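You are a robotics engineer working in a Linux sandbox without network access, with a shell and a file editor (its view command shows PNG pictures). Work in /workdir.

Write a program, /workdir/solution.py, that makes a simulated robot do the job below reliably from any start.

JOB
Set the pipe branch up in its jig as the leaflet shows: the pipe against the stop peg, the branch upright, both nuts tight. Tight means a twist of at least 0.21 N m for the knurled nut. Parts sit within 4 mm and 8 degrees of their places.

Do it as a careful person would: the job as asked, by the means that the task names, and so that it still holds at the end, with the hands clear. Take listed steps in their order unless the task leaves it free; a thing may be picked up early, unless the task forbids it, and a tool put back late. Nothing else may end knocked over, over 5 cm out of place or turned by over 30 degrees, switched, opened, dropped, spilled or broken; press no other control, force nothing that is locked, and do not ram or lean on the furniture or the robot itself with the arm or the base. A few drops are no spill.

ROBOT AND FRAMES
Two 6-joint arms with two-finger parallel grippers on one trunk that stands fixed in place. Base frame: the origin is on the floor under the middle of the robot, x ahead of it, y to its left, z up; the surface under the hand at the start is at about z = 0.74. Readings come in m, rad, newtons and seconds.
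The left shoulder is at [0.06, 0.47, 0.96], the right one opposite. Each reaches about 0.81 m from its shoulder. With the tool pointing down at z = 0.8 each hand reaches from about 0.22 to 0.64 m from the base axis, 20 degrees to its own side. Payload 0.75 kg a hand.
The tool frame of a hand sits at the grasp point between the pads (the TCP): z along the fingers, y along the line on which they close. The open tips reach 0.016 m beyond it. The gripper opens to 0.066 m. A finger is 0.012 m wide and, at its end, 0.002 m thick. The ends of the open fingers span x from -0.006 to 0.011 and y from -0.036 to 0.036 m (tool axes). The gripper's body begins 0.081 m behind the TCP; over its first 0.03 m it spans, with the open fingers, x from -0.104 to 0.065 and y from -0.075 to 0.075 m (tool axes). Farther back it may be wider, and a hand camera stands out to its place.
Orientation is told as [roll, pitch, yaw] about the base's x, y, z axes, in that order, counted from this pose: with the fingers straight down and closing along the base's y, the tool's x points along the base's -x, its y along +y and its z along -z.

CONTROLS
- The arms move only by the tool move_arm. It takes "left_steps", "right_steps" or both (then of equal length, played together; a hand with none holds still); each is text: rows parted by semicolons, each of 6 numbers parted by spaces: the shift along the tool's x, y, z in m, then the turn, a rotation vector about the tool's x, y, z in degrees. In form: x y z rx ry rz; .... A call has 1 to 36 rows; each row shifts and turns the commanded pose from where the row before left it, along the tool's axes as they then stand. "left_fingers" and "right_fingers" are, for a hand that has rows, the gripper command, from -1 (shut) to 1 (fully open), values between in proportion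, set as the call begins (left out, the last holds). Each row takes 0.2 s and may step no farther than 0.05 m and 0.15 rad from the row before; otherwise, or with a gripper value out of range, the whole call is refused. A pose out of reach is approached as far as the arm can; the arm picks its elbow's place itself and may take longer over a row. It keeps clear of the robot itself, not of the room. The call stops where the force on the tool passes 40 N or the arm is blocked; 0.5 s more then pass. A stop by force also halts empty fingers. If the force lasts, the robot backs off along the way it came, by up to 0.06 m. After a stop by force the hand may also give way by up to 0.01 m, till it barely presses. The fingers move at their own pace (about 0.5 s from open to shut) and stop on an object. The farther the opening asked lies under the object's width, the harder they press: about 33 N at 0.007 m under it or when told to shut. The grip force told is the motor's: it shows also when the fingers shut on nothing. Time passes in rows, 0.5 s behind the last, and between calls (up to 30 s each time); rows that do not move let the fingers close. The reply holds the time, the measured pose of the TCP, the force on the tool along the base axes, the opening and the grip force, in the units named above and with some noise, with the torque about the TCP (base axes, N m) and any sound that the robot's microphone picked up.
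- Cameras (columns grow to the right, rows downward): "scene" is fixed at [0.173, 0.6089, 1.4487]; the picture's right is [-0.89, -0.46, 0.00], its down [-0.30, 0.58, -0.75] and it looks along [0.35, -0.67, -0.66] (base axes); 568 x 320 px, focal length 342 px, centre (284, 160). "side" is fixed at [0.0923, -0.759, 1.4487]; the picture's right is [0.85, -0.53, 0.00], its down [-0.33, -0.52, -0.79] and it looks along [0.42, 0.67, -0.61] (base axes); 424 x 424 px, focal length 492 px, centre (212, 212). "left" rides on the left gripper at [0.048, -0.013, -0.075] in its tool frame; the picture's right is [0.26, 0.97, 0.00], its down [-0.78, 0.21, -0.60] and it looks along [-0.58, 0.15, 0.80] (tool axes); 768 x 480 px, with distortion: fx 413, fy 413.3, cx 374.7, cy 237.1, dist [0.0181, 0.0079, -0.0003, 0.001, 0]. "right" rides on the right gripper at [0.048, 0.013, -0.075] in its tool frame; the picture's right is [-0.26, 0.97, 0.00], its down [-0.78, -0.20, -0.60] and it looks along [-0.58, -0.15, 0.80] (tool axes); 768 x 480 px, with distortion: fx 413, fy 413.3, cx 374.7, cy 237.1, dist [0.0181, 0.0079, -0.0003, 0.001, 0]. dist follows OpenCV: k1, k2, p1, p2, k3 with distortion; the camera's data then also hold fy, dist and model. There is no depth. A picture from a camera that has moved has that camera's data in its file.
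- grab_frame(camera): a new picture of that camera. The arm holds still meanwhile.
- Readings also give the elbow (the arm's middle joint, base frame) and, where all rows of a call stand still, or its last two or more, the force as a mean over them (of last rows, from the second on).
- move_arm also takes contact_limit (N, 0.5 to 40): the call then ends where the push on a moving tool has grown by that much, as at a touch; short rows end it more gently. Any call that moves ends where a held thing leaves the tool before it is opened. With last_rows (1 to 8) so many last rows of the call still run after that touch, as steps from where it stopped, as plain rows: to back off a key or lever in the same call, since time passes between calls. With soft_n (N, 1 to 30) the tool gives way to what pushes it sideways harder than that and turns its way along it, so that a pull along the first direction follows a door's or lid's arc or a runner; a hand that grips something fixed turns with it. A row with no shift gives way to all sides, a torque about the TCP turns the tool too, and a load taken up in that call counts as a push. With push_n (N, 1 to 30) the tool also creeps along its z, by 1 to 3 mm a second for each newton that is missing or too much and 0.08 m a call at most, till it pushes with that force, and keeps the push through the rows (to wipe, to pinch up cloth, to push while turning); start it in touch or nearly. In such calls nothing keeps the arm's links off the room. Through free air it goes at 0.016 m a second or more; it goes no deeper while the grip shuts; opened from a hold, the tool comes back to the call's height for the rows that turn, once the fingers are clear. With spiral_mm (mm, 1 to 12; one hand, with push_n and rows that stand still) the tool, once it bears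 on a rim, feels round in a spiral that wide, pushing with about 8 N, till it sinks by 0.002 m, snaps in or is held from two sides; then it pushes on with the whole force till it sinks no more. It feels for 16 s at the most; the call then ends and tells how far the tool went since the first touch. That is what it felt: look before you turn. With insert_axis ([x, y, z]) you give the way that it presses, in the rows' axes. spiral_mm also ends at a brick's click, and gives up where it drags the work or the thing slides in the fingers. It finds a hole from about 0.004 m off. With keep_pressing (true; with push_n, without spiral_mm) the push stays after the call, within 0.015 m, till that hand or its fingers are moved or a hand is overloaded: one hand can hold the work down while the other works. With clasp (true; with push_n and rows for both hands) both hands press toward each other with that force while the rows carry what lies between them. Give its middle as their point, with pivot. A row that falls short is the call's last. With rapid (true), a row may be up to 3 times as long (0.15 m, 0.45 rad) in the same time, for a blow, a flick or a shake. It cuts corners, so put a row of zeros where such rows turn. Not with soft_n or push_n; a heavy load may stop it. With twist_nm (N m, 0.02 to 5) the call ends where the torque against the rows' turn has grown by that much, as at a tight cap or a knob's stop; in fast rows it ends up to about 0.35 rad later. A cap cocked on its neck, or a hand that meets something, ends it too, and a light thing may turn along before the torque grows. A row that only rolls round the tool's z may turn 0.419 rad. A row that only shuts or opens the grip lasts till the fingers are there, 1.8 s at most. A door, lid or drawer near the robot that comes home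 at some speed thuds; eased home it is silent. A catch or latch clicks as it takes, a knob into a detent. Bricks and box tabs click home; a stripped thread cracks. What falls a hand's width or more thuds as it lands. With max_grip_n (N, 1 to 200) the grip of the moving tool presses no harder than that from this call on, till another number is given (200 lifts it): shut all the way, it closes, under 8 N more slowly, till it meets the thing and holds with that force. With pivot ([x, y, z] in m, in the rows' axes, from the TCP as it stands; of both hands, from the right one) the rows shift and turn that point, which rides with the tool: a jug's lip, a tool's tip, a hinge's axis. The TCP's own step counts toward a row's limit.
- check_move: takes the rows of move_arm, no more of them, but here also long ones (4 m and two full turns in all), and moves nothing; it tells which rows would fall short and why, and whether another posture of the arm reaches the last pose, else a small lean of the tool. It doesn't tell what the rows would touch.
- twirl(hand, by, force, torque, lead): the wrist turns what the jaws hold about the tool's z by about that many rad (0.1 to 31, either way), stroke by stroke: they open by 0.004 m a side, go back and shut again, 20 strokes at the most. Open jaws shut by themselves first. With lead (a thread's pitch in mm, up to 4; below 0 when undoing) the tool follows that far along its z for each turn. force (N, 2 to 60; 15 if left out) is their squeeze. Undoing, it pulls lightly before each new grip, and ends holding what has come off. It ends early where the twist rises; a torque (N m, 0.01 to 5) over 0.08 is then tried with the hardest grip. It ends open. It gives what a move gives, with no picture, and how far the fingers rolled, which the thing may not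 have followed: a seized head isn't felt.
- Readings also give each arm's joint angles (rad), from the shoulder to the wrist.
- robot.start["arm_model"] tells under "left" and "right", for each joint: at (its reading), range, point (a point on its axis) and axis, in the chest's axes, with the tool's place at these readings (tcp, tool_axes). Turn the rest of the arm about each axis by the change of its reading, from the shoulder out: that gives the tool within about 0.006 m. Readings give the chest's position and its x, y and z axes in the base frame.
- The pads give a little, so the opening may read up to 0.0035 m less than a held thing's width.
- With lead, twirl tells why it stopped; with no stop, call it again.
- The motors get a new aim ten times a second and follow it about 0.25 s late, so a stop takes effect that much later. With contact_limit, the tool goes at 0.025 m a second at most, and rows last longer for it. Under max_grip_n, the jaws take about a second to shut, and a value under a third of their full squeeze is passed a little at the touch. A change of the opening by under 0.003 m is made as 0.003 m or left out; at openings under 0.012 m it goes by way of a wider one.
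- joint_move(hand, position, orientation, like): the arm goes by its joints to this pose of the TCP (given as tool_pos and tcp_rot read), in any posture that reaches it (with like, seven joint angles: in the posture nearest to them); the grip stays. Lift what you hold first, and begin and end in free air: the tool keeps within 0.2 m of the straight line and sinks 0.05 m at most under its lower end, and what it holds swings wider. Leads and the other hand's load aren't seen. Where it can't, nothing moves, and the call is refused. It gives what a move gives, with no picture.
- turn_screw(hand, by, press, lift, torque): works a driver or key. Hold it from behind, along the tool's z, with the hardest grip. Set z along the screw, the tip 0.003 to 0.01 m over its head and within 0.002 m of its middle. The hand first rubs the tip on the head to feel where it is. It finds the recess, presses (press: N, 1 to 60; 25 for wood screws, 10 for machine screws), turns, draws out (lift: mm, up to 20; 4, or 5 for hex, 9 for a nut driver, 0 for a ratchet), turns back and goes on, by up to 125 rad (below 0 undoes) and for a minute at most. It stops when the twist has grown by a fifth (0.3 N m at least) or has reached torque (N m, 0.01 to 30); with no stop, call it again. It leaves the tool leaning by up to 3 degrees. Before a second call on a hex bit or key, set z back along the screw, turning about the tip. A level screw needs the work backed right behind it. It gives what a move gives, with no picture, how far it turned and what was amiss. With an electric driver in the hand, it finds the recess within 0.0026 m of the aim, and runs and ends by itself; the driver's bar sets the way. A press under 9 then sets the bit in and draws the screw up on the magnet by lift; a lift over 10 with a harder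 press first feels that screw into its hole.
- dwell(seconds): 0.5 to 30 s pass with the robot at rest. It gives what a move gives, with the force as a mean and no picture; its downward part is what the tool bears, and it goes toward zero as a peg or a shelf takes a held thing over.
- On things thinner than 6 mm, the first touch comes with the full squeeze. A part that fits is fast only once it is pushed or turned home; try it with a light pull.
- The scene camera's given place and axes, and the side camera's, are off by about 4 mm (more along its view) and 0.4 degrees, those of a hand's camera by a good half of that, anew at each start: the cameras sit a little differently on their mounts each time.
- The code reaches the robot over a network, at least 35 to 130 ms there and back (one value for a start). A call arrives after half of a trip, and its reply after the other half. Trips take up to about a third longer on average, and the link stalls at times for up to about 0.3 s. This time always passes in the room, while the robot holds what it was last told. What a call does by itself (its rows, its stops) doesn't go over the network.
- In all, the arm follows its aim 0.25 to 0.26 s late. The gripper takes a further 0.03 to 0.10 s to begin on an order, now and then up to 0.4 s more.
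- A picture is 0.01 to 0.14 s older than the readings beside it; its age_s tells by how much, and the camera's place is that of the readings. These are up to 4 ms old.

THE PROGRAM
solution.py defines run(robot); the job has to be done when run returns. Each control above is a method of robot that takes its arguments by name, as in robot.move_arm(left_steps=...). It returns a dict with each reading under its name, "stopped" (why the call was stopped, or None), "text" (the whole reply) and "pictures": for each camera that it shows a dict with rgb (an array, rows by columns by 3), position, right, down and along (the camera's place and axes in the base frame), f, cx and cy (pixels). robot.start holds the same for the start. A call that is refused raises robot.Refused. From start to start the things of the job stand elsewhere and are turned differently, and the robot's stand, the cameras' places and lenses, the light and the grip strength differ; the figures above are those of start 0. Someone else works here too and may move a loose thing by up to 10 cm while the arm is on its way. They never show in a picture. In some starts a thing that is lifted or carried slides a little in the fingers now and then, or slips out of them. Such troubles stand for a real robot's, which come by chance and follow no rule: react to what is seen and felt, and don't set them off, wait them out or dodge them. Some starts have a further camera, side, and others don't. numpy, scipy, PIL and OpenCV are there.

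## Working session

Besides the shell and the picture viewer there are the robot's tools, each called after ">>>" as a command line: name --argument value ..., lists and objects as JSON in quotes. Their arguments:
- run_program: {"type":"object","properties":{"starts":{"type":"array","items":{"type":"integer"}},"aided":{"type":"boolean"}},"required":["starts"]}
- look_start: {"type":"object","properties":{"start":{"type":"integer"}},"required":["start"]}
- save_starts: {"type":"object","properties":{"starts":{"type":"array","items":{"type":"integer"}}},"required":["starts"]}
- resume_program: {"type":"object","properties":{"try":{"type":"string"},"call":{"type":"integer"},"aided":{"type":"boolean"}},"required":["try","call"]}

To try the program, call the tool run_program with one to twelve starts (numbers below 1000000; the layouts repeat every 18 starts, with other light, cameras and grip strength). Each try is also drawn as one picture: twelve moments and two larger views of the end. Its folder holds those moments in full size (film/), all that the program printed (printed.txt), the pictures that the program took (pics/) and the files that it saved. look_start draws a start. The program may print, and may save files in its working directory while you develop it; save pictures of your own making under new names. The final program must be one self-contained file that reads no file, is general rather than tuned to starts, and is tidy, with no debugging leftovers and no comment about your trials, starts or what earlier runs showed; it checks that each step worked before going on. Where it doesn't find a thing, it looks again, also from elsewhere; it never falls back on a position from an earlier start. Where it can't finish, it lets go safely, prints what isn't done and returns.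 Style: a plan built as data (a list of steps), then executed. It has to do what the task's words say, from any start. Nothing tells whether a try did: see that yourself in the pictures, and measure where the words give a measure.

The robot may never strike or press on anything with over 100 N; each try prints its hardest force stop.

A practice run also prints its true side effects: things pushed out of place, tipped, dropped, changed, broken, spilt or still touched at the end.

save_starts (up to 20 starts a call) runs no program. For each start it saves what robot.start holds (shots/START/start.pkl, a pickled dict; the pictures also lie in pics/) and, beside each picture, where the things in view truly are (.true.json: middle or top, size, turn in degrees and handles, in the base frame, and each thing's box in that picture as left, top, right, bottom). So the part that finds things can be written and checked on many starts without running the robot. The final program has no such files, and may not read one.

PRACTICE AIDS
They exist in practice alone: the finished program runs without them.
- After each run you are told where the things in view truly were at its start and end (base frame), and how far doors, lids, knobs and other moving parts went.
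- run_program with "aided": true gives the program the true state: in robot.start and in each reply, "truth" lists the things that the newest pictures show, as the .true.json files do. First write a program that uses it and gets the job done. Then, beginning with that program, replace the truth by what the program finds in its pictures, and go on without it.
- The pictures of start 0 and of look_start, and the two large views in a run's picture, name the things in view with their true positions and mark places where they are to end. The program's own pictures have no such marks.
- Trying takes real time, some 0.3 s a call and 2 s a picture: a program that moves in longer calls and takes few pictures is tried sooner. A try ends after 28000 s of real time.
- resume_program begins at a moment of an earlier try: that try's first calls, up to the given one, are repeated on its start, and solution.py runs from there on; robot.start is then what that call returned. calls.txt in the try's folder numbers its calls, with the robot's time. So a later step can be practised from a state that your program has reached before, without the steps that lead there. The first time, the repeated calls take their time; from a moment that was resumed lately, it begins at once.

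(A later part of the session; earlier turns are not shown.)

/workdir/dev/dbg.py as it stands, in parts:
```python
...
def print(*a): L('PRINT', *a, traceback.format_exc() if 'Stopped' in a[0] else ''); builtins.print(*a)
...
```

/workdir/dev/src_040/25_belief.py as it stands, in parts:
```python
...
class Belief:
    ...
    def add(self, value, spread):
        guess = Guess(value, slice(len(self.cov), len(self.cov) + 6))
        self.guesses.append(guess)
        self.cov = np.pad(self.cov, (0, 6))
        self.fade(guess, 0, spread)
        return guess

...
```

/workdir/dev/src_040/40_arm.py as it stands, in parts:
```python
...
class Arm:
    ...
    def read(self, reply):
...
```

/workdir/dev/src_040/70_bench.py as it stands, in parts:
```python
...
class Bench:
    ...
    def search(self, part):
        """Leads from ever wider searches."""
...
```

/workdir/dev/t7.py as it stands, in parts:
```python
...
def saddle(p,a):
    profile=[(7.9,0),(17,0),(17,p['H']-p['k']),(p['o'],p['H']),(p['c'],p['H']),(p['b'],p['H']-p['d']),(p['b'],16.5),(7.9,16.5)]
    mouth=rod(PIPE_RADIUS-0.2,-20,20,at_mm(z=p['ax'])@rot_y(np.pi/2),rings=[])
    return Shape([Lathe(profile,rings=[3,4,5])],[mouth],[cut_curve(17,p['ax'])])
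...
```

View /workdir/v/b.png

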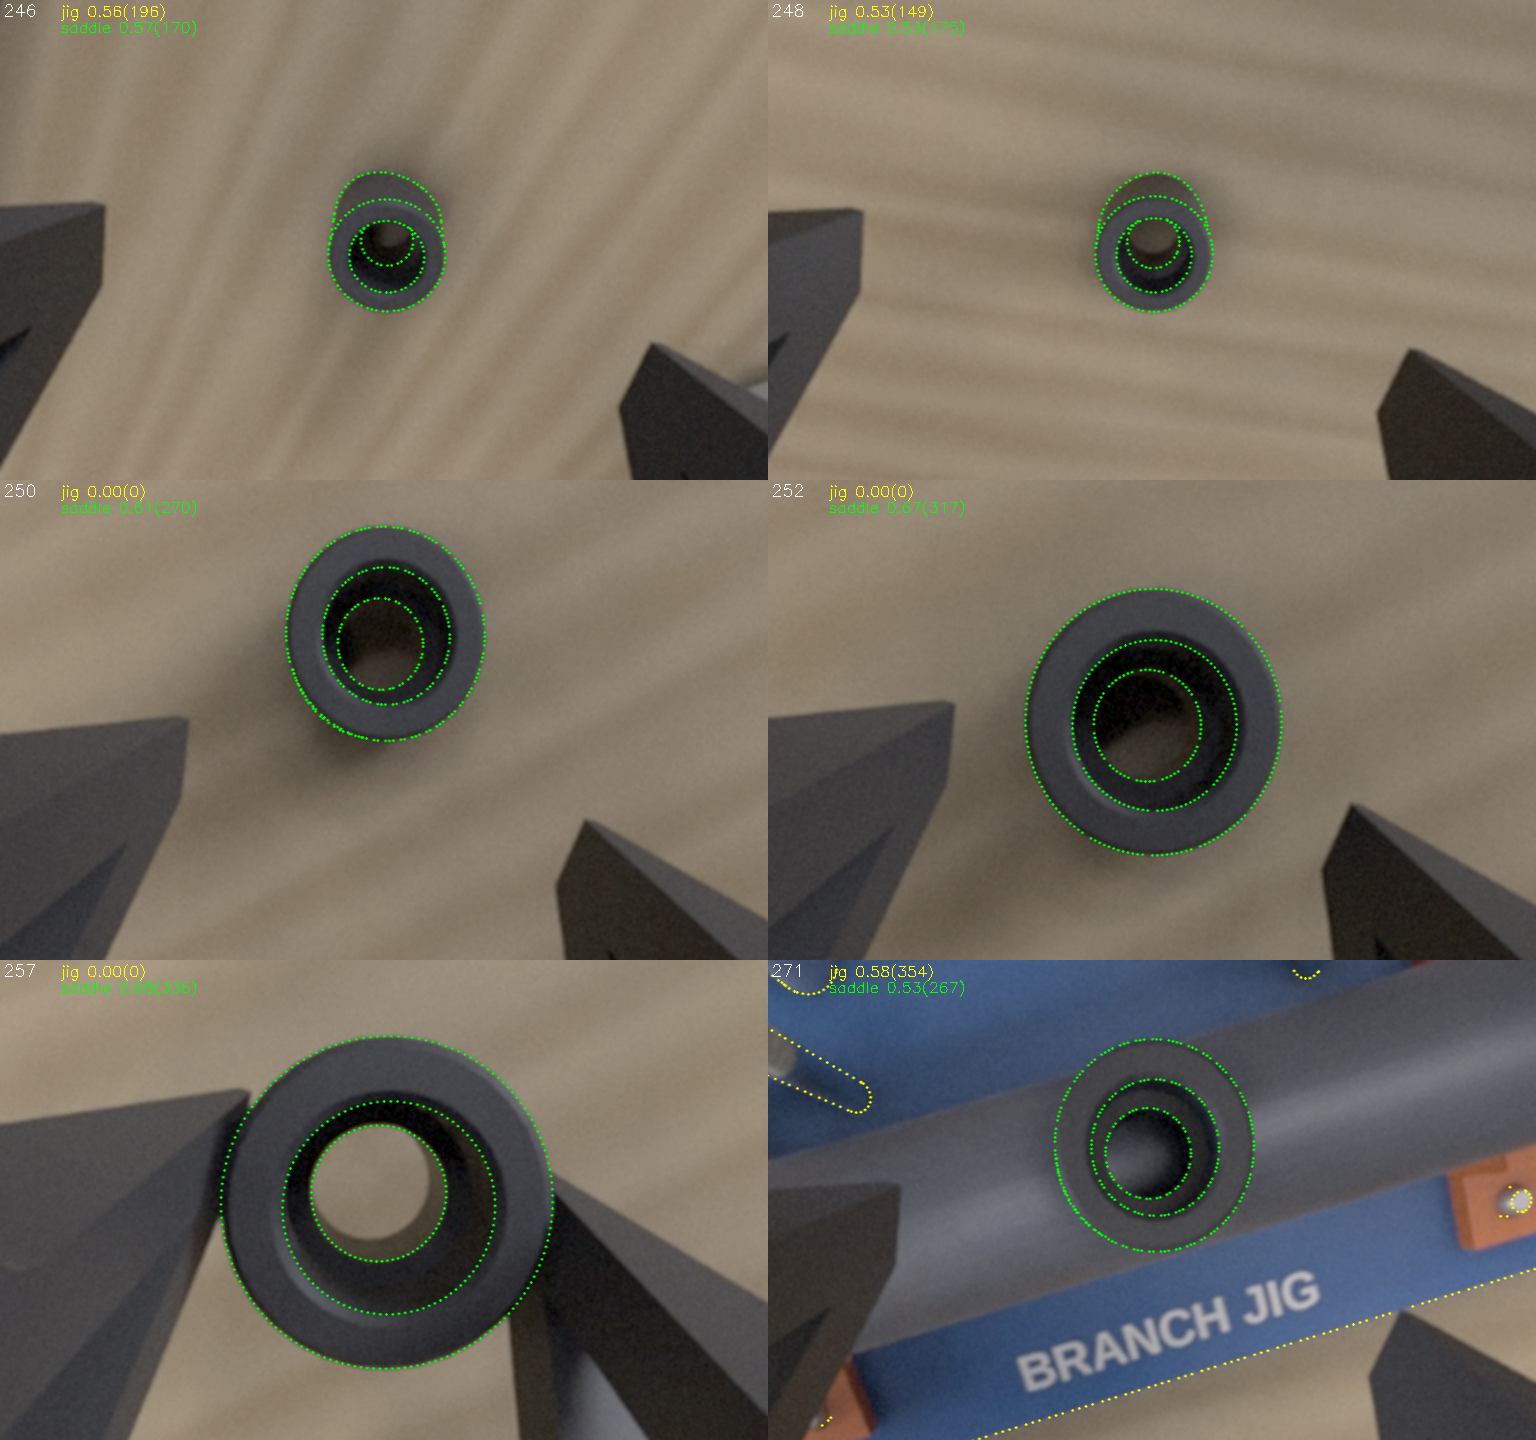

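View /workdir/v/a.png

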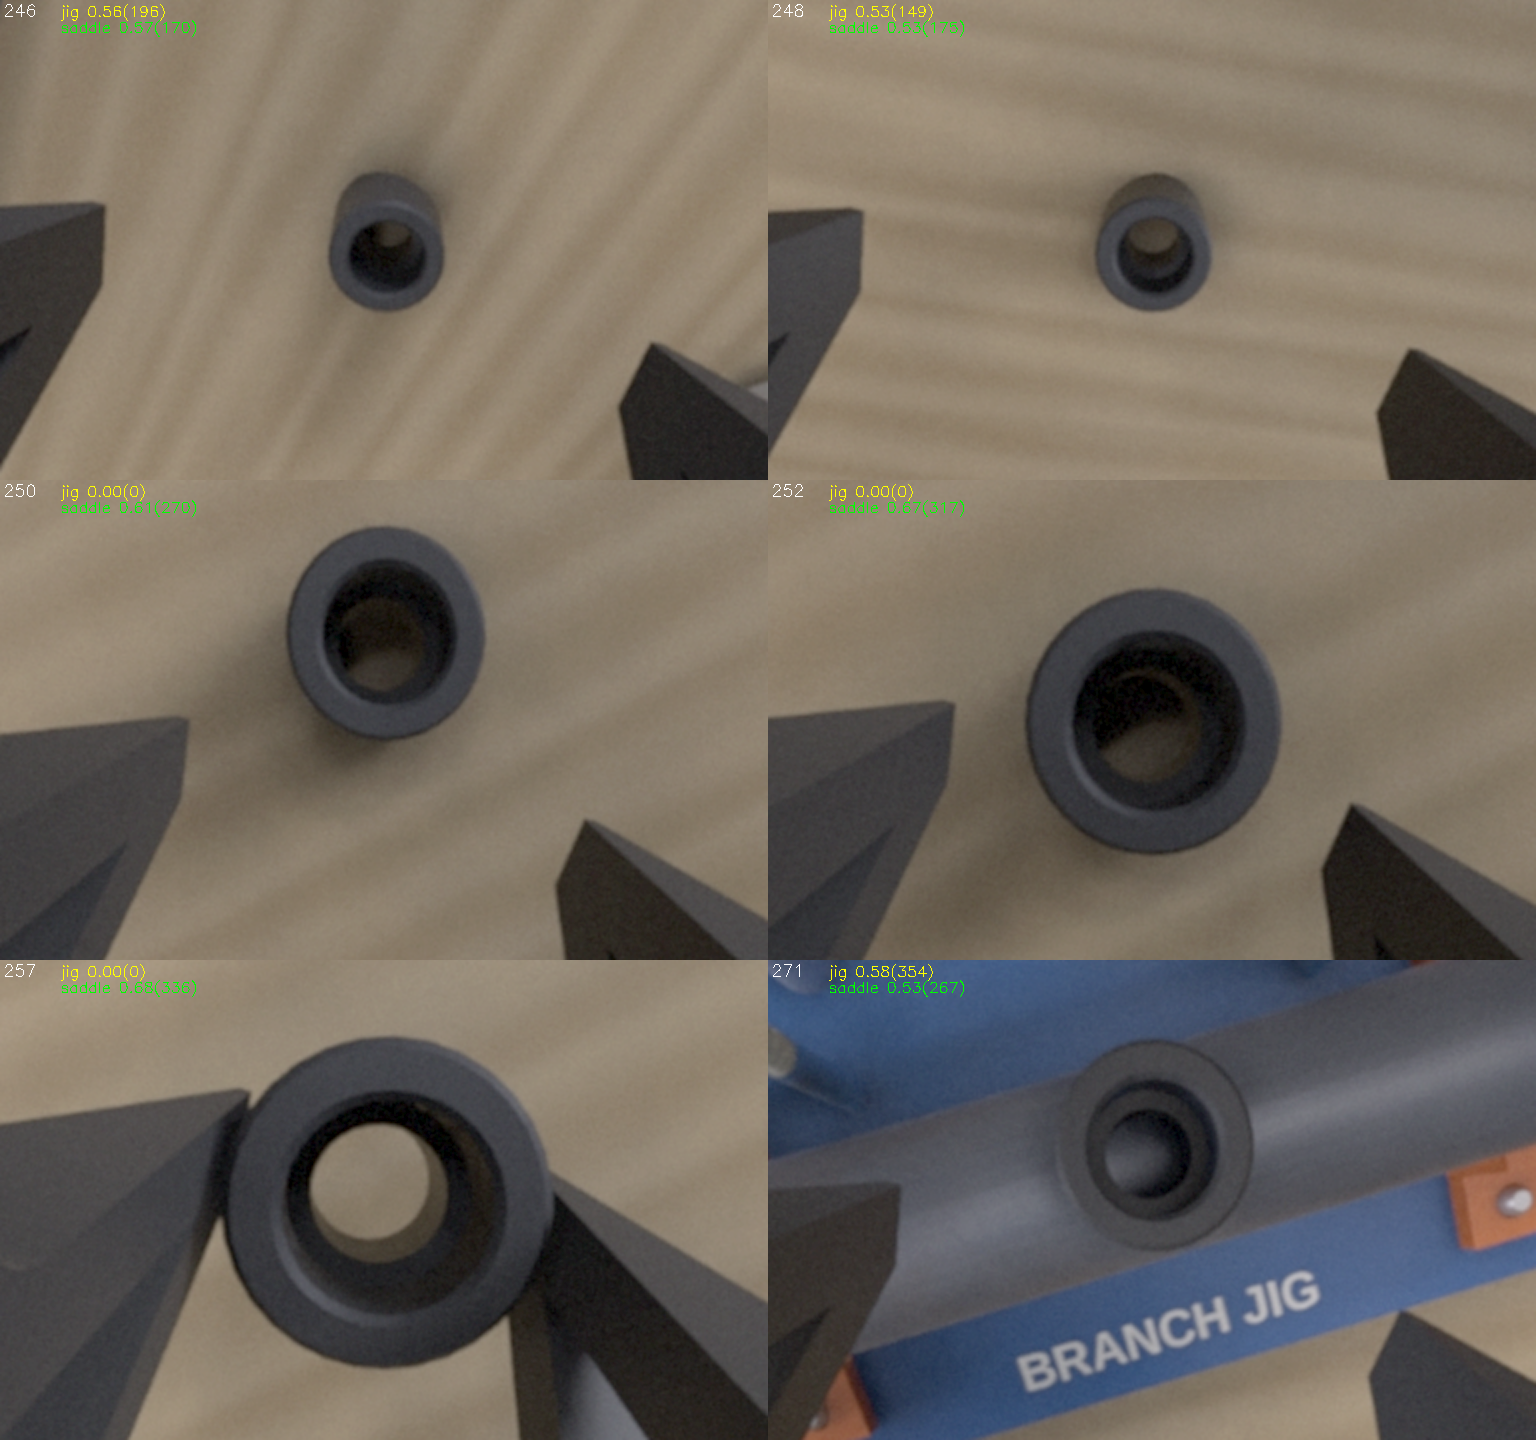

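```bash
cd /workdir; export OMP_NUM_THREADS=1; python - <<'E'
import glob,re
num=r'\s*(-?[\d.]+)'
for d in sorted(glob.glob('runs/03[56789]_start*'))+sorted(glob.glob('runs/041*')):
    try: lines=open(d+'/log.txt').read().splitlines()
    except: continue
    out=[]; h=sd=None; true=None; nv=set()
    for l in lines:
        m=re.search(r'\[(\d+)\] saddle .*-> .* h(\S+) l(\S+) sd \[.*\] \['+num*3,l)
        if m: h,sd=float(m.group(2)),float(m.group(6)); lean=float(m.group(3)); nv.add(m.group(1))
        if 'inspect saddle' in l: nv=set()
        m=re.search(r'inspected True .*truth branch saddle.* yaw (\S+) tilt (\S+)',l)
        if m and lean<20:
            true=float(m.group(1)); out.append(f'insp({len(nv)}) err {(h-true+90)%180-90:.0f} sd {sd:.1f}')
        if 'fingers 0 grip' in l and true is not None:
            out.append(f'pick err {(h-true+90)%180-90:.0f} sd {sd:.1f}'); true=None
        m=re.search(r'SITS (\w+) .* h(\S+) l\S+ \| truth branch saddle.* yaw (\S+)',l)
        if m: out.append(f'SITS {float(m.group(3))%180-90:.0f}')
    print(int(d.split('start')[1])%18,d[5:],' | '.join(out)[:200])
E
```

```text
4 035_start22 insp(2) err -3 sd 5.7 | pick err -3 sd 3.6 | SITS 2
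6 035_start24 insp(2) err -0 sd 4.4 | insp(2) err 1 sd 5.5 | pick err 0 sd 7.5 | SITS -1
10 035_start28 insp(2) err -3 sd 6.1 | pick err -2 sd 8.2 | SITS 3
11 035_start29 insp(2) err -2 sd 5.6 | pick err -1 sd 2.5 | SITS 1
12 035_start30 insp(2) err -1 sd 4.5 | pick err 0 sd 2.0 | SITS 0
14 035_start32 insp(2) err 1 sd 5.5 | pick err -1 sd 2.3 | SITS 1
16 036_start34 insp(2) err 1 sd 4.7 | pick err 2 sd 7.2 | SITS -2
17 036_start35 insp(2) err -2 sd 5.7 | pick err -3 sd 4.7 | SITS 1
0 036_start36 insp(2) err -1 sd 5.6 | pick err -2 sd 4.7 | SITS 2
1 036_start37 insp(2) err 2 sd 5.7 | pick err 1 sd 3.7 | SITS 0
2 036_start38 insp(2) err 2 sd 5.6 | pick err 1 sd 3.0 | SITS 0
3 036_start39 insp(2) err 0 sd 4.2 | pick err -1 sd 2.2 | SITS 0
4 036_start40 insp(2) err -3 sd 5.8 | pick err -4 sd 3.7 | SITS 2
5 036_start41 insp(2) err 3 sd 5.8 | insp(2) err 1 sd 5.7 | pick err 1 sd 8.0 | SITS 0
6 037_start42 
7 037_start43 insp(2) err 1 sd 5.1 | pick err 2 sd 7.4 | insp(2) err 2 sd 6.1 | pick err 3 sd 8.0 | SITS -2
8 037_start44 
9 037_start45 
10 037_start46 insp(2) err 3 sd 7.1 | pick err 5 sd 9.0 | SITS -7
11 037_start47 insp(2) err 1 sd 5.6 | pick err -1 sd 2.6 | insp(2) err 0 sd 5.6 | pick err -1 sd 2.7 | SITS -3
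12 037_start48 insp(2) err -1 sd 4.4 | insp(2) err 1 sd 3.6 | pick err 1 sd 1.7 | insp(2) err 0 sd 4.5 | pick err 0 sd 1.7 | SITS 0
13 037_start49 insp(2) err -1 sd 5.7 | pick err -1 sd 2.4 | SITS -8
2 038_start38 insp(2) err 2 sd 5.6 | pick err 1 sd 2.9 | SITS 0
6 038_start42 insp(2) err -3 sd 4.8 | pick err 2 sd 2.4 | insp(2) err 0 sd 5.5 | pick err 2 sd 3.3 | insp(2) err 2 sd 5.7 | pick err 2 sd 3.0 | SITS -1
8 038_start44 insp(2) err 1 sd 5.4 | pick err -1 sd 2.5 | SITS 0
9 038_start45 insp(2) err -1 sd 5.5 | pick err 1 sd 2.9 | SITS 0
14 038_start50 insp(2) err 1 sd 5.6 | pick err -1 sd 2.3 | SITS -1
15 038_start51 insp(2) err -2 sd 5.4 | pick err -2 sd 5.8 | SITS 1
16 038_start52 insp(2) err 1 sd 4.7 | pick err 2 sd 7.2 | SITS -2
17 038_start53 insp(2) err 2 sd 5.6 | pick err -2 sd 4.6 | SITS 2
0 038_start54 insp(2) err 4 sd 5.7 | pick err -1 sd 4.7 | SITS 0
1 039_start55 insp(2) err 2 sd 5.7 | pick err 1 sd 3.6 | SITS -1
2 039_start56 insp(2) err 1 sd 5.7 | pick err 0 sd 3.0 | SITS 0
3 039_start57 insp(2) err 1 sd 4.3 | pick err -1 sd 2.2 | SITS 0
4 039_start58 insp(2) err -3 sd 5.7 | pick err -2 sd 3.6 | SITS 2
5 039_start59 insp(2) err 1 sd 6.5 | insp(2) err -1 sd 6.6 | pick err 0 sd 8.6 | SITS -2
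6 039_start60 insp(2) err -0 sd 4.4 | pick err 0 sd 1.9 | insp(2) err 2 sd 5.4 | pick err 2 sd 2.8 | SITS 0
7 039_start61 insp(2) err 0 sd 5.0 | pick err 1 sd 7.3 | SITS 0
8 039_start62 insp(2) err 1 sd 5.4 | pick err -2 sd 2.4 | SITS 1
9 039_start63 insp(2) err -1 sd 5.4 | pick err 1 sd 2.9 | SITS -1
10 041_start100 insp(2) err 7 sd 8.3 | pick err 7 sd 10.0 | SITS -7
0 041_start108 insp(2) err -4 sd 5.7 | pick err -4 sd 4.7 | SITS 2
```

```bash
cd /workdir && cp dev/solution_040.py solution.py && md5sum solution.py && wc -l src/*
```

```text
255702d2edb466395afc2a7d45cf681e  solution.py
   101 src/00_head.py
   181 src/10_shapes.py
    48 src/18_hand.py
   151 src/20_things.py
    64 src/25_belief.py
   206 src/30_vision.py
   337 src/40_arm.py
   103 src/45_view.py
   181 src/50_search.py
   125 src/60_plan.py
   311 src/70_bench.py
   424 src/80_work.py
    59 src/90_run.py
  2291 total
```

```bash
cd /workdir && cat src/18_hand* src/60_plan*
```

```text
# ---------------------------------------------------------------- the hand

WIDEST = 66 * MM
PINCH = at_mm(3.0, 0, 9.5)      # the middle of what the pads grip, in the tool frame
TIP = at_mm(4.2, 0, 15.8)       # the end of the shut fingers


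def finger_tips(opening):
    """The ends of both fingers, with the edges that the hand's camera sees sharply."""
    corners = [(9.2, 0, 15.8), (-0.8, 0, 15.8), (9.2, 1.7, 15.8), (-0.8, 1.7, 15.8),
               (17, 4.4, -25), (17, 20.7, -25), (-15.2, 4, -25), (-15.2, 20.7, -25)]
    return Shape([Hull([(x, side * (y + opening / MM / 2 - 0.1), z) for x, y, z in corners],
                       [(0, 1), (0, 4), (2, 5), (1, 6)]) for side in (1, -1)])


def finger_hulls(opening):
    """Convex solids that together enclose both fingers."""
    wedge = [(x, y, 15.8) for x in (9.2, -0.8) for y in (0, 1.7)] + list(product((19.9, -20.5), (5.7, 27.7), [-40]))
    knuckle = [(18.3 + 10.3 * np.cos(a), y, -49.6 + 10.3 * np.sin(a))
               for a in np.arange(12) * np.pi / 6 for y in (5.8, 26)]
    root = list(product((-26, 21), (6, 26), (-40, -80)))
    return [Hull([(x, side * (y + opening / MM / 2), z) for x, y, z in corners])
            for side in (1, -1) for corners in (wedge, knuckle, root)]


def box_points(xs, ys, zs, step):
    points, distance = Shape([brick(*xs, *ys, *zs)]).lattice(step * MM)
    return points[distance > -0.1 * MM]


def finger_points(opening):
    """Points on the ends of both fingers."""
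    points = []
    for back in (0, 4, 8, 14, 20, 28, 36, 46, 56, 66, 78):
        share = min(back / 56, 1)
        for x, y, side in product(np.linspace(-4 - 17 * share, 9.5 + 17 * share, 3 + back // 14),
                                  (5 * share, 2 + 26 * share), (1, -1)):
            points.append((x, side * (y + opening / MM / 2), 16 - back))
    return np.array(points) * MM


# The gripper's rail, camera, bracket and wrist.
HAND_POINTS = np.vstack([box_points((-31, 28), (-75, 75), (-105, -77), 19),
                         box_points((28, 66), (-36, 36), (-105, -70), 18),
                         box_points((-104, -50), (-22, 22), (-135, -88), 23),
                         box_points((-35, 35), (-35, 35), (-200, -130), 35)])


# ---------------------------------------------------------------- choosing grips

STAND_OFF = 0.07        # how far the hand stands back from a grip when it looks
TRANSFER = 4.0          # the cost of picking a part up and putting it down


def opening_for(width):
    return min(width + 14 * MM, WIDEST)


def placed(poses, points):
    return points @ np.swapaxes(poses[:, :3, :3], 1, 2) + poses[:, None, :3, 3]


def crowding(hands, opening, known, seen):
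    """The cost of the hand's nearness to known bodies and to whatever else was seen; infinite for a clash."""
    fingers, body = placed(hands, finger_points(opening)), placed(hands, HAND_POINTS)
    clash = (known.depth(fingers, 3 * MM) > -1.2 * MM) | (known.depth(body, 9 * MM) > -5 * MM)
    cost = np.where(clash, np.inf, 0)
    for ground, points, margin, above, weight in ((known, fingers, 6, 1, 1), (known, body, 21, 20, 1.5),
                                                  (seen, fingers, 0, 0, 3), (seen, fingers, 6, 0, 1),
                                                  (seen, body, 9, 5, 3), (seen, body, 21, 20, 1)):
        cost += weight * np.clip((ground.depth(points, margin * MM) / MM + above) / (above + 10), 0, 1.5)
    return cost


def hand_costs(arm, hands, opening, mass, known, seen, rise, back=STAND_OFF):
    """What it costs to grip with the hand at each pose, from where it also has to rise and back off."""
    cost = np.full(len(hands), np.inf)
    tilt, roll = np.arccos(np.clip(-hands[:, 2, 2], -1, 1)), np.abs(np.arcsin(np.clip(hands[:, 2, 1], -1, 1)))
    open_ = np.flatnonzero((tilt < 58 * DEG) & (roll < 36 * DEG))
    hands = hands[open_]
    room = np.min([arm.room(h) for h in (hands, hands @ shift(z=-back), shift(z=rise) @ hands)], axis=0)
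    open_, hands, room = open_[room > 0], hands[room > 0], room[room > 0]
    if len(open_):
        joints = arm.joints_for(hands)
        cost[open_] = ((tilt[open_] / (40 * DEG)) ** 2 + (roll[open_] / (22 * DEG)) ** 2
                       + 2 * np.clip(1 - room / 0.25, 0, 1) ** 2 + 0.15 * np.abs(joints[:, 5])
                       + 400 * np.maximum(0.016 - reserve(joints, mass), 0) + crowding(hands, opening, known, seen))
    return cost


@dataclass
class Halt:
    """A pose at which a part may be picked up or put down, and what is round it."""
    at: np.ndarray
    known: Ground
    seen: Ground
    rise: float = 0.04
    sweep: int = 0          # through how many twins the hand has to turn on from there, clockwise
    cost: float = 0.0

    def grip_costs(self, arm, kind):
        """Costs by twin and grip."""
        hands = self.at @ kind.twins[:, None] @ kind.grips

        def costs(*clearances):
            out = np.empty(hands.shape[:2])
            for width in set(kind.widths):
                these = kind.widths == width
                out[:, these] = hand_costs(arm, hands[:, these].reshape(-1, 4, 4), opening_for(width), kind.mass,
                                           self.known, self.seen, *clearances).reshape(len(hands), -1)
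            return out

        worst = costs(self.rise)
        if self.sweep:
            joints = arm.joints_for(hands)
            abrupt = np.abs(np.roll(joints, -1, axis=0) - joints).max(-1) > 0.9
            turning = np.where(abrupt, np.inf, costs(0.01, 0))
            worst = np.max([worst] + [np.roll(turning, k + 1, axis=0) for k in range(self.sweep)], axis=0)
        return worst + kind.costs / 2 + self.cost


@dataclass
class Transfer:
    """One arm takes a part by a grip, given in the part's frame, from one halt to another, where it lies at goal."""
    arm: Arm
    grip: np.ndarray
    width: float
    start: Halt
    end: Halt
    goal: np.ndarray
    cost: float
    final: bool


def first_transfer(arms, kind, start, ends, between=(), shunned=(), direct=True):
    """The first move of the cheapest way from the halt start to one of the halts ends; None if there is no way."""
    halts, count = [*ends, *between], len(ends)
    taking = np.array([start.grip_costs(arm, kind) for arm in arms])
    giving = np.array([[halt.grip_costs(arm, kind) for arm in arms] for halt in halts], np.float32)
    for hand in shunned:
        apart = np.abs(start.at @ kind.twins[:, None] @ kind.grips - hand)
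        taking += 2 * ((apart[..., :3, :3].max((2, 3)) < 0.3) & (apart[..., :3, 3].max(2) < 8 * MM))
    costs = giving.min(2)
    remaining = np.where(np.arange(len(halts)) < count, 0, np.inf)
    for _ in range(6):
        onward = (remaining[:, None, None] + costs).min(0)
        remaining[count:] = TRANSFER + (costs[count:] + onward).min((1, 2), initial=np.inf)
    remaining[:count] = 0 if direct else np.inf
    total = taking.min(1) + costs + remaining[:, None, None]
    if np.isinf(total.min()):
        return None
    halt, arm, grip = np.unravel_index(total.argmin(), total.shape)
    taken, given = (kind.twins[c[arm, :, grip].argmin()] for c in (taking, giving[halt]))
    return Transfer(arms[arm], taken @ kind.grips[grip], kind.widths[grip], start, halts[halt],
                    halts[halt].at @ given @ inverse(taken), float(total.min()), final=halt < count)


def best_push(arm, kind, start):
    """The cost, the first pose of the shut hand and the shift of a push that turns a long part outwards."""
    out, (length, width) = arm.outwards(start.at[:3, 3]), kind.shape.box[1, :2]
    along, aside = (start.at[:3, k] * np.sign(start.at[:3, k] @ out) * [1, 1, 0] for k in (0, 1))
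    poses = np.array([at_mm(z=1.8 + 5.3 * np.sin(t)) @ rot_z(np.arctan2(out[1], out[0]) + b) @ rot_y(-t) @ TOOL_DOWN
                      for t, b in np.array(list(product(range(0, 50, 3), range(-40, 41, 10)))) * DEG]) @ inverse(TIP)
    pushes = []
    for end, depth in product((1, -1), (30, 20)):
        hands = shift(*start.at[:3, 3] * [1, 1, 0] + end * (0.7 * length * along - (width + 12 * MM) * aside)) @ poses
        way = shift(*end * (depth + 7) * MM * aside)
        costs = sum(hand_costs(arm, h, 0, 0, start.known, start.seen, 0.02) for h in (hands, way @ hands))
        costs -= 4 * end * hands[:, :3, 2] @ aside + 0.3 * depth
        pushes.append((costs.min(), hands[costs.argmin()], way))
    return min(pushes, key=lambda push: push[0])
```

```bash
cd /workdir && cat src/70_bench*
```

```text
# ---------------------------------------------------------------- the bench: getting about and finding things

TABLE_HEIGHT = 0.74
# Points of the table, in the base frame, that the left hand looks at; the right takes their mirror images.
SURVEY = [(0.36, 0.2), (0.33, 0.0), (0.55, 0.0), (0.62, 0.2), (0.58, 0.42), (0.42, 0.45), (0.28, 0.38)]
SIGHT = unit(np.array([0, -0.27, 1]))       # a line of sight that the fingers leave free, in the camera's frame
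SHELF_FRONT, SHELF_TOP = 0.175, 0.115       # the robot's own shelf, ahead of its middle and above the table
MOUNT_RADIUS = 0.22                         # how far from its shoulder an arm's own mount may be taken for a part
FRONT = np.array([[0.29, -0.35], [0.42, 0.35]])     # the strip, in the base frame, where parts are handed over


class GiveUp(Exception):
    """The job cannot be finished."""


class Part:
    """A part with its place on the jig, and what is believed of its pose: in the world, or in the hand."""

    def __init__(self, kind, place, belief):
        self.kind, self.place, self.guess = kind, place, belief.add(np.eye(4), doubt(1, 1))
        self.holder = None
        self.found = False

    @property
    def at(self):
        return self.guess.value if self.holder is None else self.holder.hand @ self.guess.value

    @property
    def body(self):
        return self.kind.shape, self.at


def lying_doubt(kind, at, scale=1.0):
    """How far a part that was spotted by its colour may be from that pose; off the table it may also lean."""
    if kind is PIPE:
        return scale ** 2 * doubt([5, 3, 5], [10, 3, 2])
    level, spin = inverse(at) @ shift(*carry(at, kind.shape.middle)), 20 if kind is SADDLE else 7
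    if carry(at, kind.shape.skin)[:, 2].min() > 8 * MM:
        return scale ** 2 * doubt(3, [5, 5, spin], level)
    return scale ** 2 * doubt([3, 3, 1], [0.7, 0.7, spin], level)


def rests_at(kind, place):
    """The ways in which a part can lie at a place, on the table or on the jig's plate."""
    on_plate = ((place > JIG.box[0]) & (place < JIG.box[1]))[:2].all()
    return at_mm(z=PLATE_TOP * on_plate) @ kind.rests


def untried(kind, leads, tried, count=3):
    """The first few leads that lie apart from the places tried, to which theirs are added."""
    for lead in leads:
        place = carry(lead, kind.shape.middle)[:2]
        if count and all(np.linalg.norm(place - other) > 0.025 for other in tried):
            count -= 1
            tried.append(place)
            yield lead


class Bench:
    """Both arms, and what they have seen of the table."""

    def __init__(self, robot):
        self.robot, self.belief = robot, Belief()
        self.base = self.belief.add(shift(-0.5, 0.02, -TABLE_HEIGHT), doubt([50, 60, 3], [0.3, 0.3, 2]))
        self.arms = [Arm(robot, name, self.belief, self.base) for name in ("right", "left")]
        self.active = None
        self.fitted = []            # the parts that sit in the jig
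        self.overview = []          # the views of the last survey
        self.tried = {}             # for each kind, the places of the leads from it that have been followed
        self.claimed = []           # the bodies of the parts that were found in it
        self.clutter = Ground.of_bodies([])
        self.jig = Ground.of_bodies(self.bodies())

    def bodies(self, but=None):
        return [(JIG, np.eye(4))] + [part.body for part in self.fitted if part is not but]

    def chart(self):
        """Maps what is known to be in the way: the jig with the parts in it, and the robot's shelf."""
        shelf = Ground(SHELF_TOP * (CELLS[..., 0] < self.base.value[0, 3] + SHELF_FRONT))
        self.jig = shelf.plus(Ground.of_bodies([(JIG, np.eye(4))] + [(p.kind.shape, p.place) for p in self.fitted]))

    # getting about

    def park(self, arm):
        home = self.base.value @ shift(*arm.shoulder[:2], 1.1) @ shift(0.2) @ TOOL_DOWN
        self.go(arm, home)

    def use(self, arm):
        if self.active not in (None, arm):
            self.park(self.active)
        self.active = arm

    def travel(self, arm, goal, fingers=None):
        self.use(arm)
        self.go(arm, goal, fingers)

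    def go(self, arm, goal, fingers=None):
        """Takes the hand to a pose by the lowest way that is clear."""
        ground = self.clutter.plus(self.jig)
        points = [HAND_POINTS, finger_points(arm.opening)]
        if arm.load:
            points.append(carry(arm.load.guess.value, some(arm.load.kind.shape.skin, 150)))
        end = arm.joints_for(goal)
        if np.isnan(end).any():
            raise Trouble("the place is out of reach")
        ways = []
        for height, reach in ((0, 1), (0.1, 0.58), (0.14, 0.57), (0.18, 0.55), (0.24, 0.48), (0.32, 0.35)):
            stops = [q for q in (self.raised(arm, h, height, reach) for h in (arm.hand, goal))
                     if height and not np.isnan(q).any()] + [end]
            hands = np.array([arm.hand_at(q) for q in (arm.joints, *arm.path_through(stops))])
            swept = placed(hands, np.vstack(points))
            depth = np.array([ground.depth(swept, margin * MM) for margin in (0, 9, 18)])
            gone = np.r_[0, np.cumsum(np.linalg.norm(np.diff(hands[:, :3, 3], axis=0), axis=1))]
            allowed = np.maximum(depth[:, :1] - 0.4 * gone, depth[:, -1:] - 0.4 * (gone[-1] - gone))
            fall = max(height - 0.18, 0) * bool(arm.load)
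            ways.append(((depth - np.maximum(allowed, -0.03)).max() + 0.15 * fall, stops))
            if ways[-1][0] < 4 * MM:
                break
        arm.swing(min(ways, key=lambda way: way[0])[1], fingers=fingers)

    def raised(self, arm, hand, height, reach):
        """The joints with the hand at least so high and its wrist at most so far from the shoulder."""
        hand = shift(z=max(height - hand[2, 3], 0)) @ hand
        out = carry(hand, -HAND * UP) - carry(self.base.value, arm.shoulder)
        excess = np.hypot(*out[:2]) - np.sqrt(max(reach ** 2 - out[2] ** 2, 0.04))
        return arm.joints_for(shift(*-max(excess, 0) * unit(out[:2])) @ hand)

    # looking

    def snap(self, arm):
        return View(arm, self.robot.grab_frame(camera=arm.name)["pictures"][arm.name])

    def look(self, arm, *parts):
        """Takes a picture and learns from the jig and from these parts; returns their fits."""
        view = self.snap(arm)
        others = [part for part in (*self.fitted, arm.load, *parts) if part]
        view.check_jig([part.body for part in dict.fromkeys(others)])
        return [view.check_part(part, [(JIG, np.eye(4))] + [p.body for p in dict.fromkeys(others) if p is not part], 3)
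                for part in parts]

    def viewpoint(self, arm, target, distance, tilt, aside):
        """The pose, nearest to a wanted tilt and bearing, from which the camera looks at a point."""
        spot = carry(arm.mount.value, distance * SIGHT)
        bearing = np.arctan2(*arm.outwards(target)[1::-1])
        choices = np.array(list(product(np.arange(-20, 60, 4), np.arange(-80, 81, 10)))) * DEG
        hands = np.array([shift(*target) @ rot_z(bearing + b) @ rot_y(-t) @ TOOL_DOWN @ shift(*-spot)
                          for t, b in choices])
        points = placed(hands, np.vstack([HAND_POINTS, finger_points(WIDEST)]))
        cost = (np.abs(choices - [tilt, aside]) @ [1, 0.6] + 10 * (arm.room(hands) < 0.04)
                + 10 * (self.jig.depth(points, 21 * MM) > -0.025)
                + 10 * np.clip(self.clutter.depth(points, 21 * MM) + 0.025, 0, 0.2))
        return hands[cost.argmin()], cost.min()

    def overlook(self, arm, target, distance, tilt, aside):
        hand, cost = self.viewpoint(arm, target, distance, tilt, aside)
        if cost > 10:
            return []
        try:
            self.travel(arm, hand, WIDEST)
        except Trouble:
            return []
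        view = self.snap(arm)
        view.check_mount()
        return [view]

    def study(self, target, distance, tilt=10 * DEG, asides=(-35 * DEG, 35 * DEG)):
        """Views of a point from several sides, by the arm that is best placed."""
        arm = min(self.arms, key=lambda a: sum(self.viewpoint(a, target, distance, tilt, b)[1] for b in asides)
                  - 0.5 * (a is self.active))
        views = []
        for aside in asides:
            for view in self.overlook(arm, target, distance, tilt, aside):
                view.check_jig([part.body for part in self.fitted])
                views.append(view)
        return views

    def calibrate(self, views):
        """Learns from views of the jig where one arm's camera truly is; tells whether they then agree."""
        screens = [part.body for part in self.fitted]
        covers = [plate_step(view.resume())[1] for view in views]
        views = [views[k] for k in np.argsort(covers)[::-1] if covers[k] > 0.25]
        unsure = self.belief.cov.copy()
        for view in views:
            if view.resume().discover_jig(plate_step(view)[0]).good:
                view.check_jig(screens)
        self.belief.cov = unsure
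        return sum(view.resume().check_jig(screens).good for view in views) >= max(2, 0.6 * len(views))

    def survey(self, aside=0.0):
        """Looks the whole table over with both hands; tells whether both have found their bearings."""
        self.overview, self.tried, self.claimed = [], {}, []
        for arm in sorted(self.arms, key=lambda a: a is not self.active):
            targets = carry(self.base.value, [(x, -arm.sign * y, TABLE_HEIGHT) for x, y in SURVEY])
            views = [view for target in targets for view in self.overlook(arm, target, 0.43, -20 * DEG, aside)]
            if not arm.calibrated:
                arm.wood = wood_colour(views)
                arm.calibrated = self.calibrate(views)
            self.overview += views
        for view in self.overview:
            view.resume().check_jig([part.body for part in self.fitted], 3)
        self.clutter = Ground.of_views(self.overview, self.bodies())
        self.chart()
        return all(arm.calibrated for arm in self.arms)

    # finding parts

    @property
    def work_area(self):
        return np.maximum(WORK_AREA, [self.base.value[0, 3] + SHELF_FRONT, -1])

    def leads(self, kind, views, area, rests, claimed=()):
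        """Likely poses of a kind of part, the best first."""
        stain = Stain(views, kind.tint, [*claimed, *(part.body for part in self.fitted)])
        found = [lead for rest in rests for lead in likely_poses(stain, kind, rest, area, 10)]
        return [at for score, at in sorted(found, key=lambda lead: -lead[0]) if score > 0.3
                and all(np.linalg.norm(arm.outwards(at[:3, 3])) > MOUNT_RADIUS for arm in self.arms)]

    def shown(self, part, views):
        """Learns from the views where a part is; tells how clearly they show its edges, 1 being usual."""
        fits = [view.resume().check_part(part, self.bodies(but=part), 2) for view in views]
        fits = [found for found in fits if found.count >= 20]
        return sum(f.support * f.count for f in fits) / max(sum(f.count for f in fits), 1) / part.kind.clarity

    def credible(self, part, views, edges):
        """Whether a fit with edges so clear is borne out by the part's tint, and by bare table round it."""
        kind, known = part.kind, [*self.bodies(), part.body]
        inside = carry(part.at, some(kind.shape.skin, 400))[None]
        ring = carry(part.at, kind.shape.halo)[None] * [1, 1, 0]
        fill = Stain(views, kind.tint).overall(inside) - Stain(views, kind.tint, known).overall(ring)
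        table, seen = Stain(views, "wood", known).counts(ring)
        stands_free = table.sum() > 0.72 * seen.sum() or seen.mean() < 0.3
        return edges > (0.6 if stands_free else 0.78) and edges + fill > 1.2

    def rivals(self, kind, views, poses, scale, shape=None):
        """How well the views support a part near each of the poses, and the poses to which each view draws it."""
        fits = [[view.resume().try_pose(shape or kind.shape, at, lying_doubt(kind, at, scale), self.bodies())
                 for at in poses] for view in views]
        return (np.array([[f.score for f in row] for row in fits]).sum(0),
                np.array([[view.camera @ f.at for f in row] for view, row in zip(views, fits)]))

    def ends_of_pipe(self, views, drawn):
        """The best of the poses to which single views drew the pipe, or of others along its axis."""
        def best_of(poses):
            return poses[self.rivals(PIPE, views, poses, 0.3)[0].argmax()]

        slid = [best_of(drawn.reshape(-1, 4, 4))] @ np.array([at_mm(x) for x in range(-72, 73, 18)])
        scores, drawn = self.rivals(PIPE, views, slid, 1)
        return best_of(np.vstack([slid[[4]], *drawn[:, np.argsort(-scores)[:2]]]))

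    def identify(self, part, views, lead):
        """Fits a part to the views near a lead, lying in any way; tells by how much that way beats the others."""
        kind, middle = part.kind, carry(lead, part.kind.shape.middle)
        area = middle[:2] + np.array([[-1], [1]]) * max(0.03, 0.55 * kind.shape.radius)
        poses = [lead] + [at for rest in rests_at(kind, middle) for at in self.leads(kind, views, area, [rest])[:2]]
        scores, drawn = self.rivals(kind, views, poses, 1)
        best = poses[scores.argmax()]
        margin = scores.max() - scores[[abs(lean(at) - lean(best)) > 1 for at in poses]].max(initial=0)
        if kind is PIPE:
            best, margin = self.ends_of_pipe(views, drawn), np.inf
        self.belief.reset(part.guess, best, lying_doubt(kind, best))
        edges = self.shown(part, views)
        if len(kind.lookalikes) > 1:
            poses = part.at @ kind.lookalikes
            best = poses[self.rivals(kind, views, poses, 0.7, PIPE_HOLE if kind is PIPE else None)[0].argmax()]
            self.belief.reset(part.guess, best, lying_doubt(kind, best, 0.7))
            edges = self.shown(part, views)
        return margin if self.credible(part, views, edges) else None

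    def inspect(self, part, lead):
        """Looks closely at a lead, and from lower down if it is in doubt; returns the views if they show the part."""
        shape = part.kind.shape
        views = self.study(carry(lead, shape.middle), max(0.26, 2.7 * shape.radius))
        margin = self.identify(part, views, lead) if views else None
        if margin is not None and margin < 20:
            margin = self.identify(part, views + self.study(carry(part.at, shape.middle), 0.17, 35 * DEG), part.at)
        return None if margin is None else views

    def surveyed(self, kind, rests):
        """The best leads from the last survey that have not been followed yet."""
        leads = self.leads(kind, self.overview, self.work_area, rests, self.claimed)
        return untried(kind, leads, self.tried.setdefault(kind.name, []))

    def search(self, part):
        """Leads from ever wider searches."""
        kind = part.kind
        if not part.found:
            yield from self.surveyed(kind, kind.rests[:1])
        else:
            middle = carry(part.at, kind.shape.middle) * [1, 1, 0]
            yield part.at
            views = self.study(middle, 0.38, -10 * DEG, np.array([-45, 0, 45]) * DEG)
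            for area, rests in ((middle[:2] + np.array([[-0.16], [0.16]]), kind.rests),
                                (JIG.box[:, :2], rests_at(kind, JIG.middle))):
                yield from untried(kind, self.leads(kind, views, area, rests), [])
        for aside in (0, 35 * DEG):
            self.survey(aside)
            yield from self.surveyed(kind, kind.rests)
            yield from self.surveyed(kind, rests_at(kind, JIG.middle))

    def find(self, part):
        """Locates a loose part; returns close views of it."""
        for lead in self.search(part):
            views = self.inspect(part, lead)
            if views:
                if not part.found:
                    self.claimed.append(part.body)
                part.found = True
                return views
        raise GiveUp(f"no {part.kind.name} is to be seen")
```

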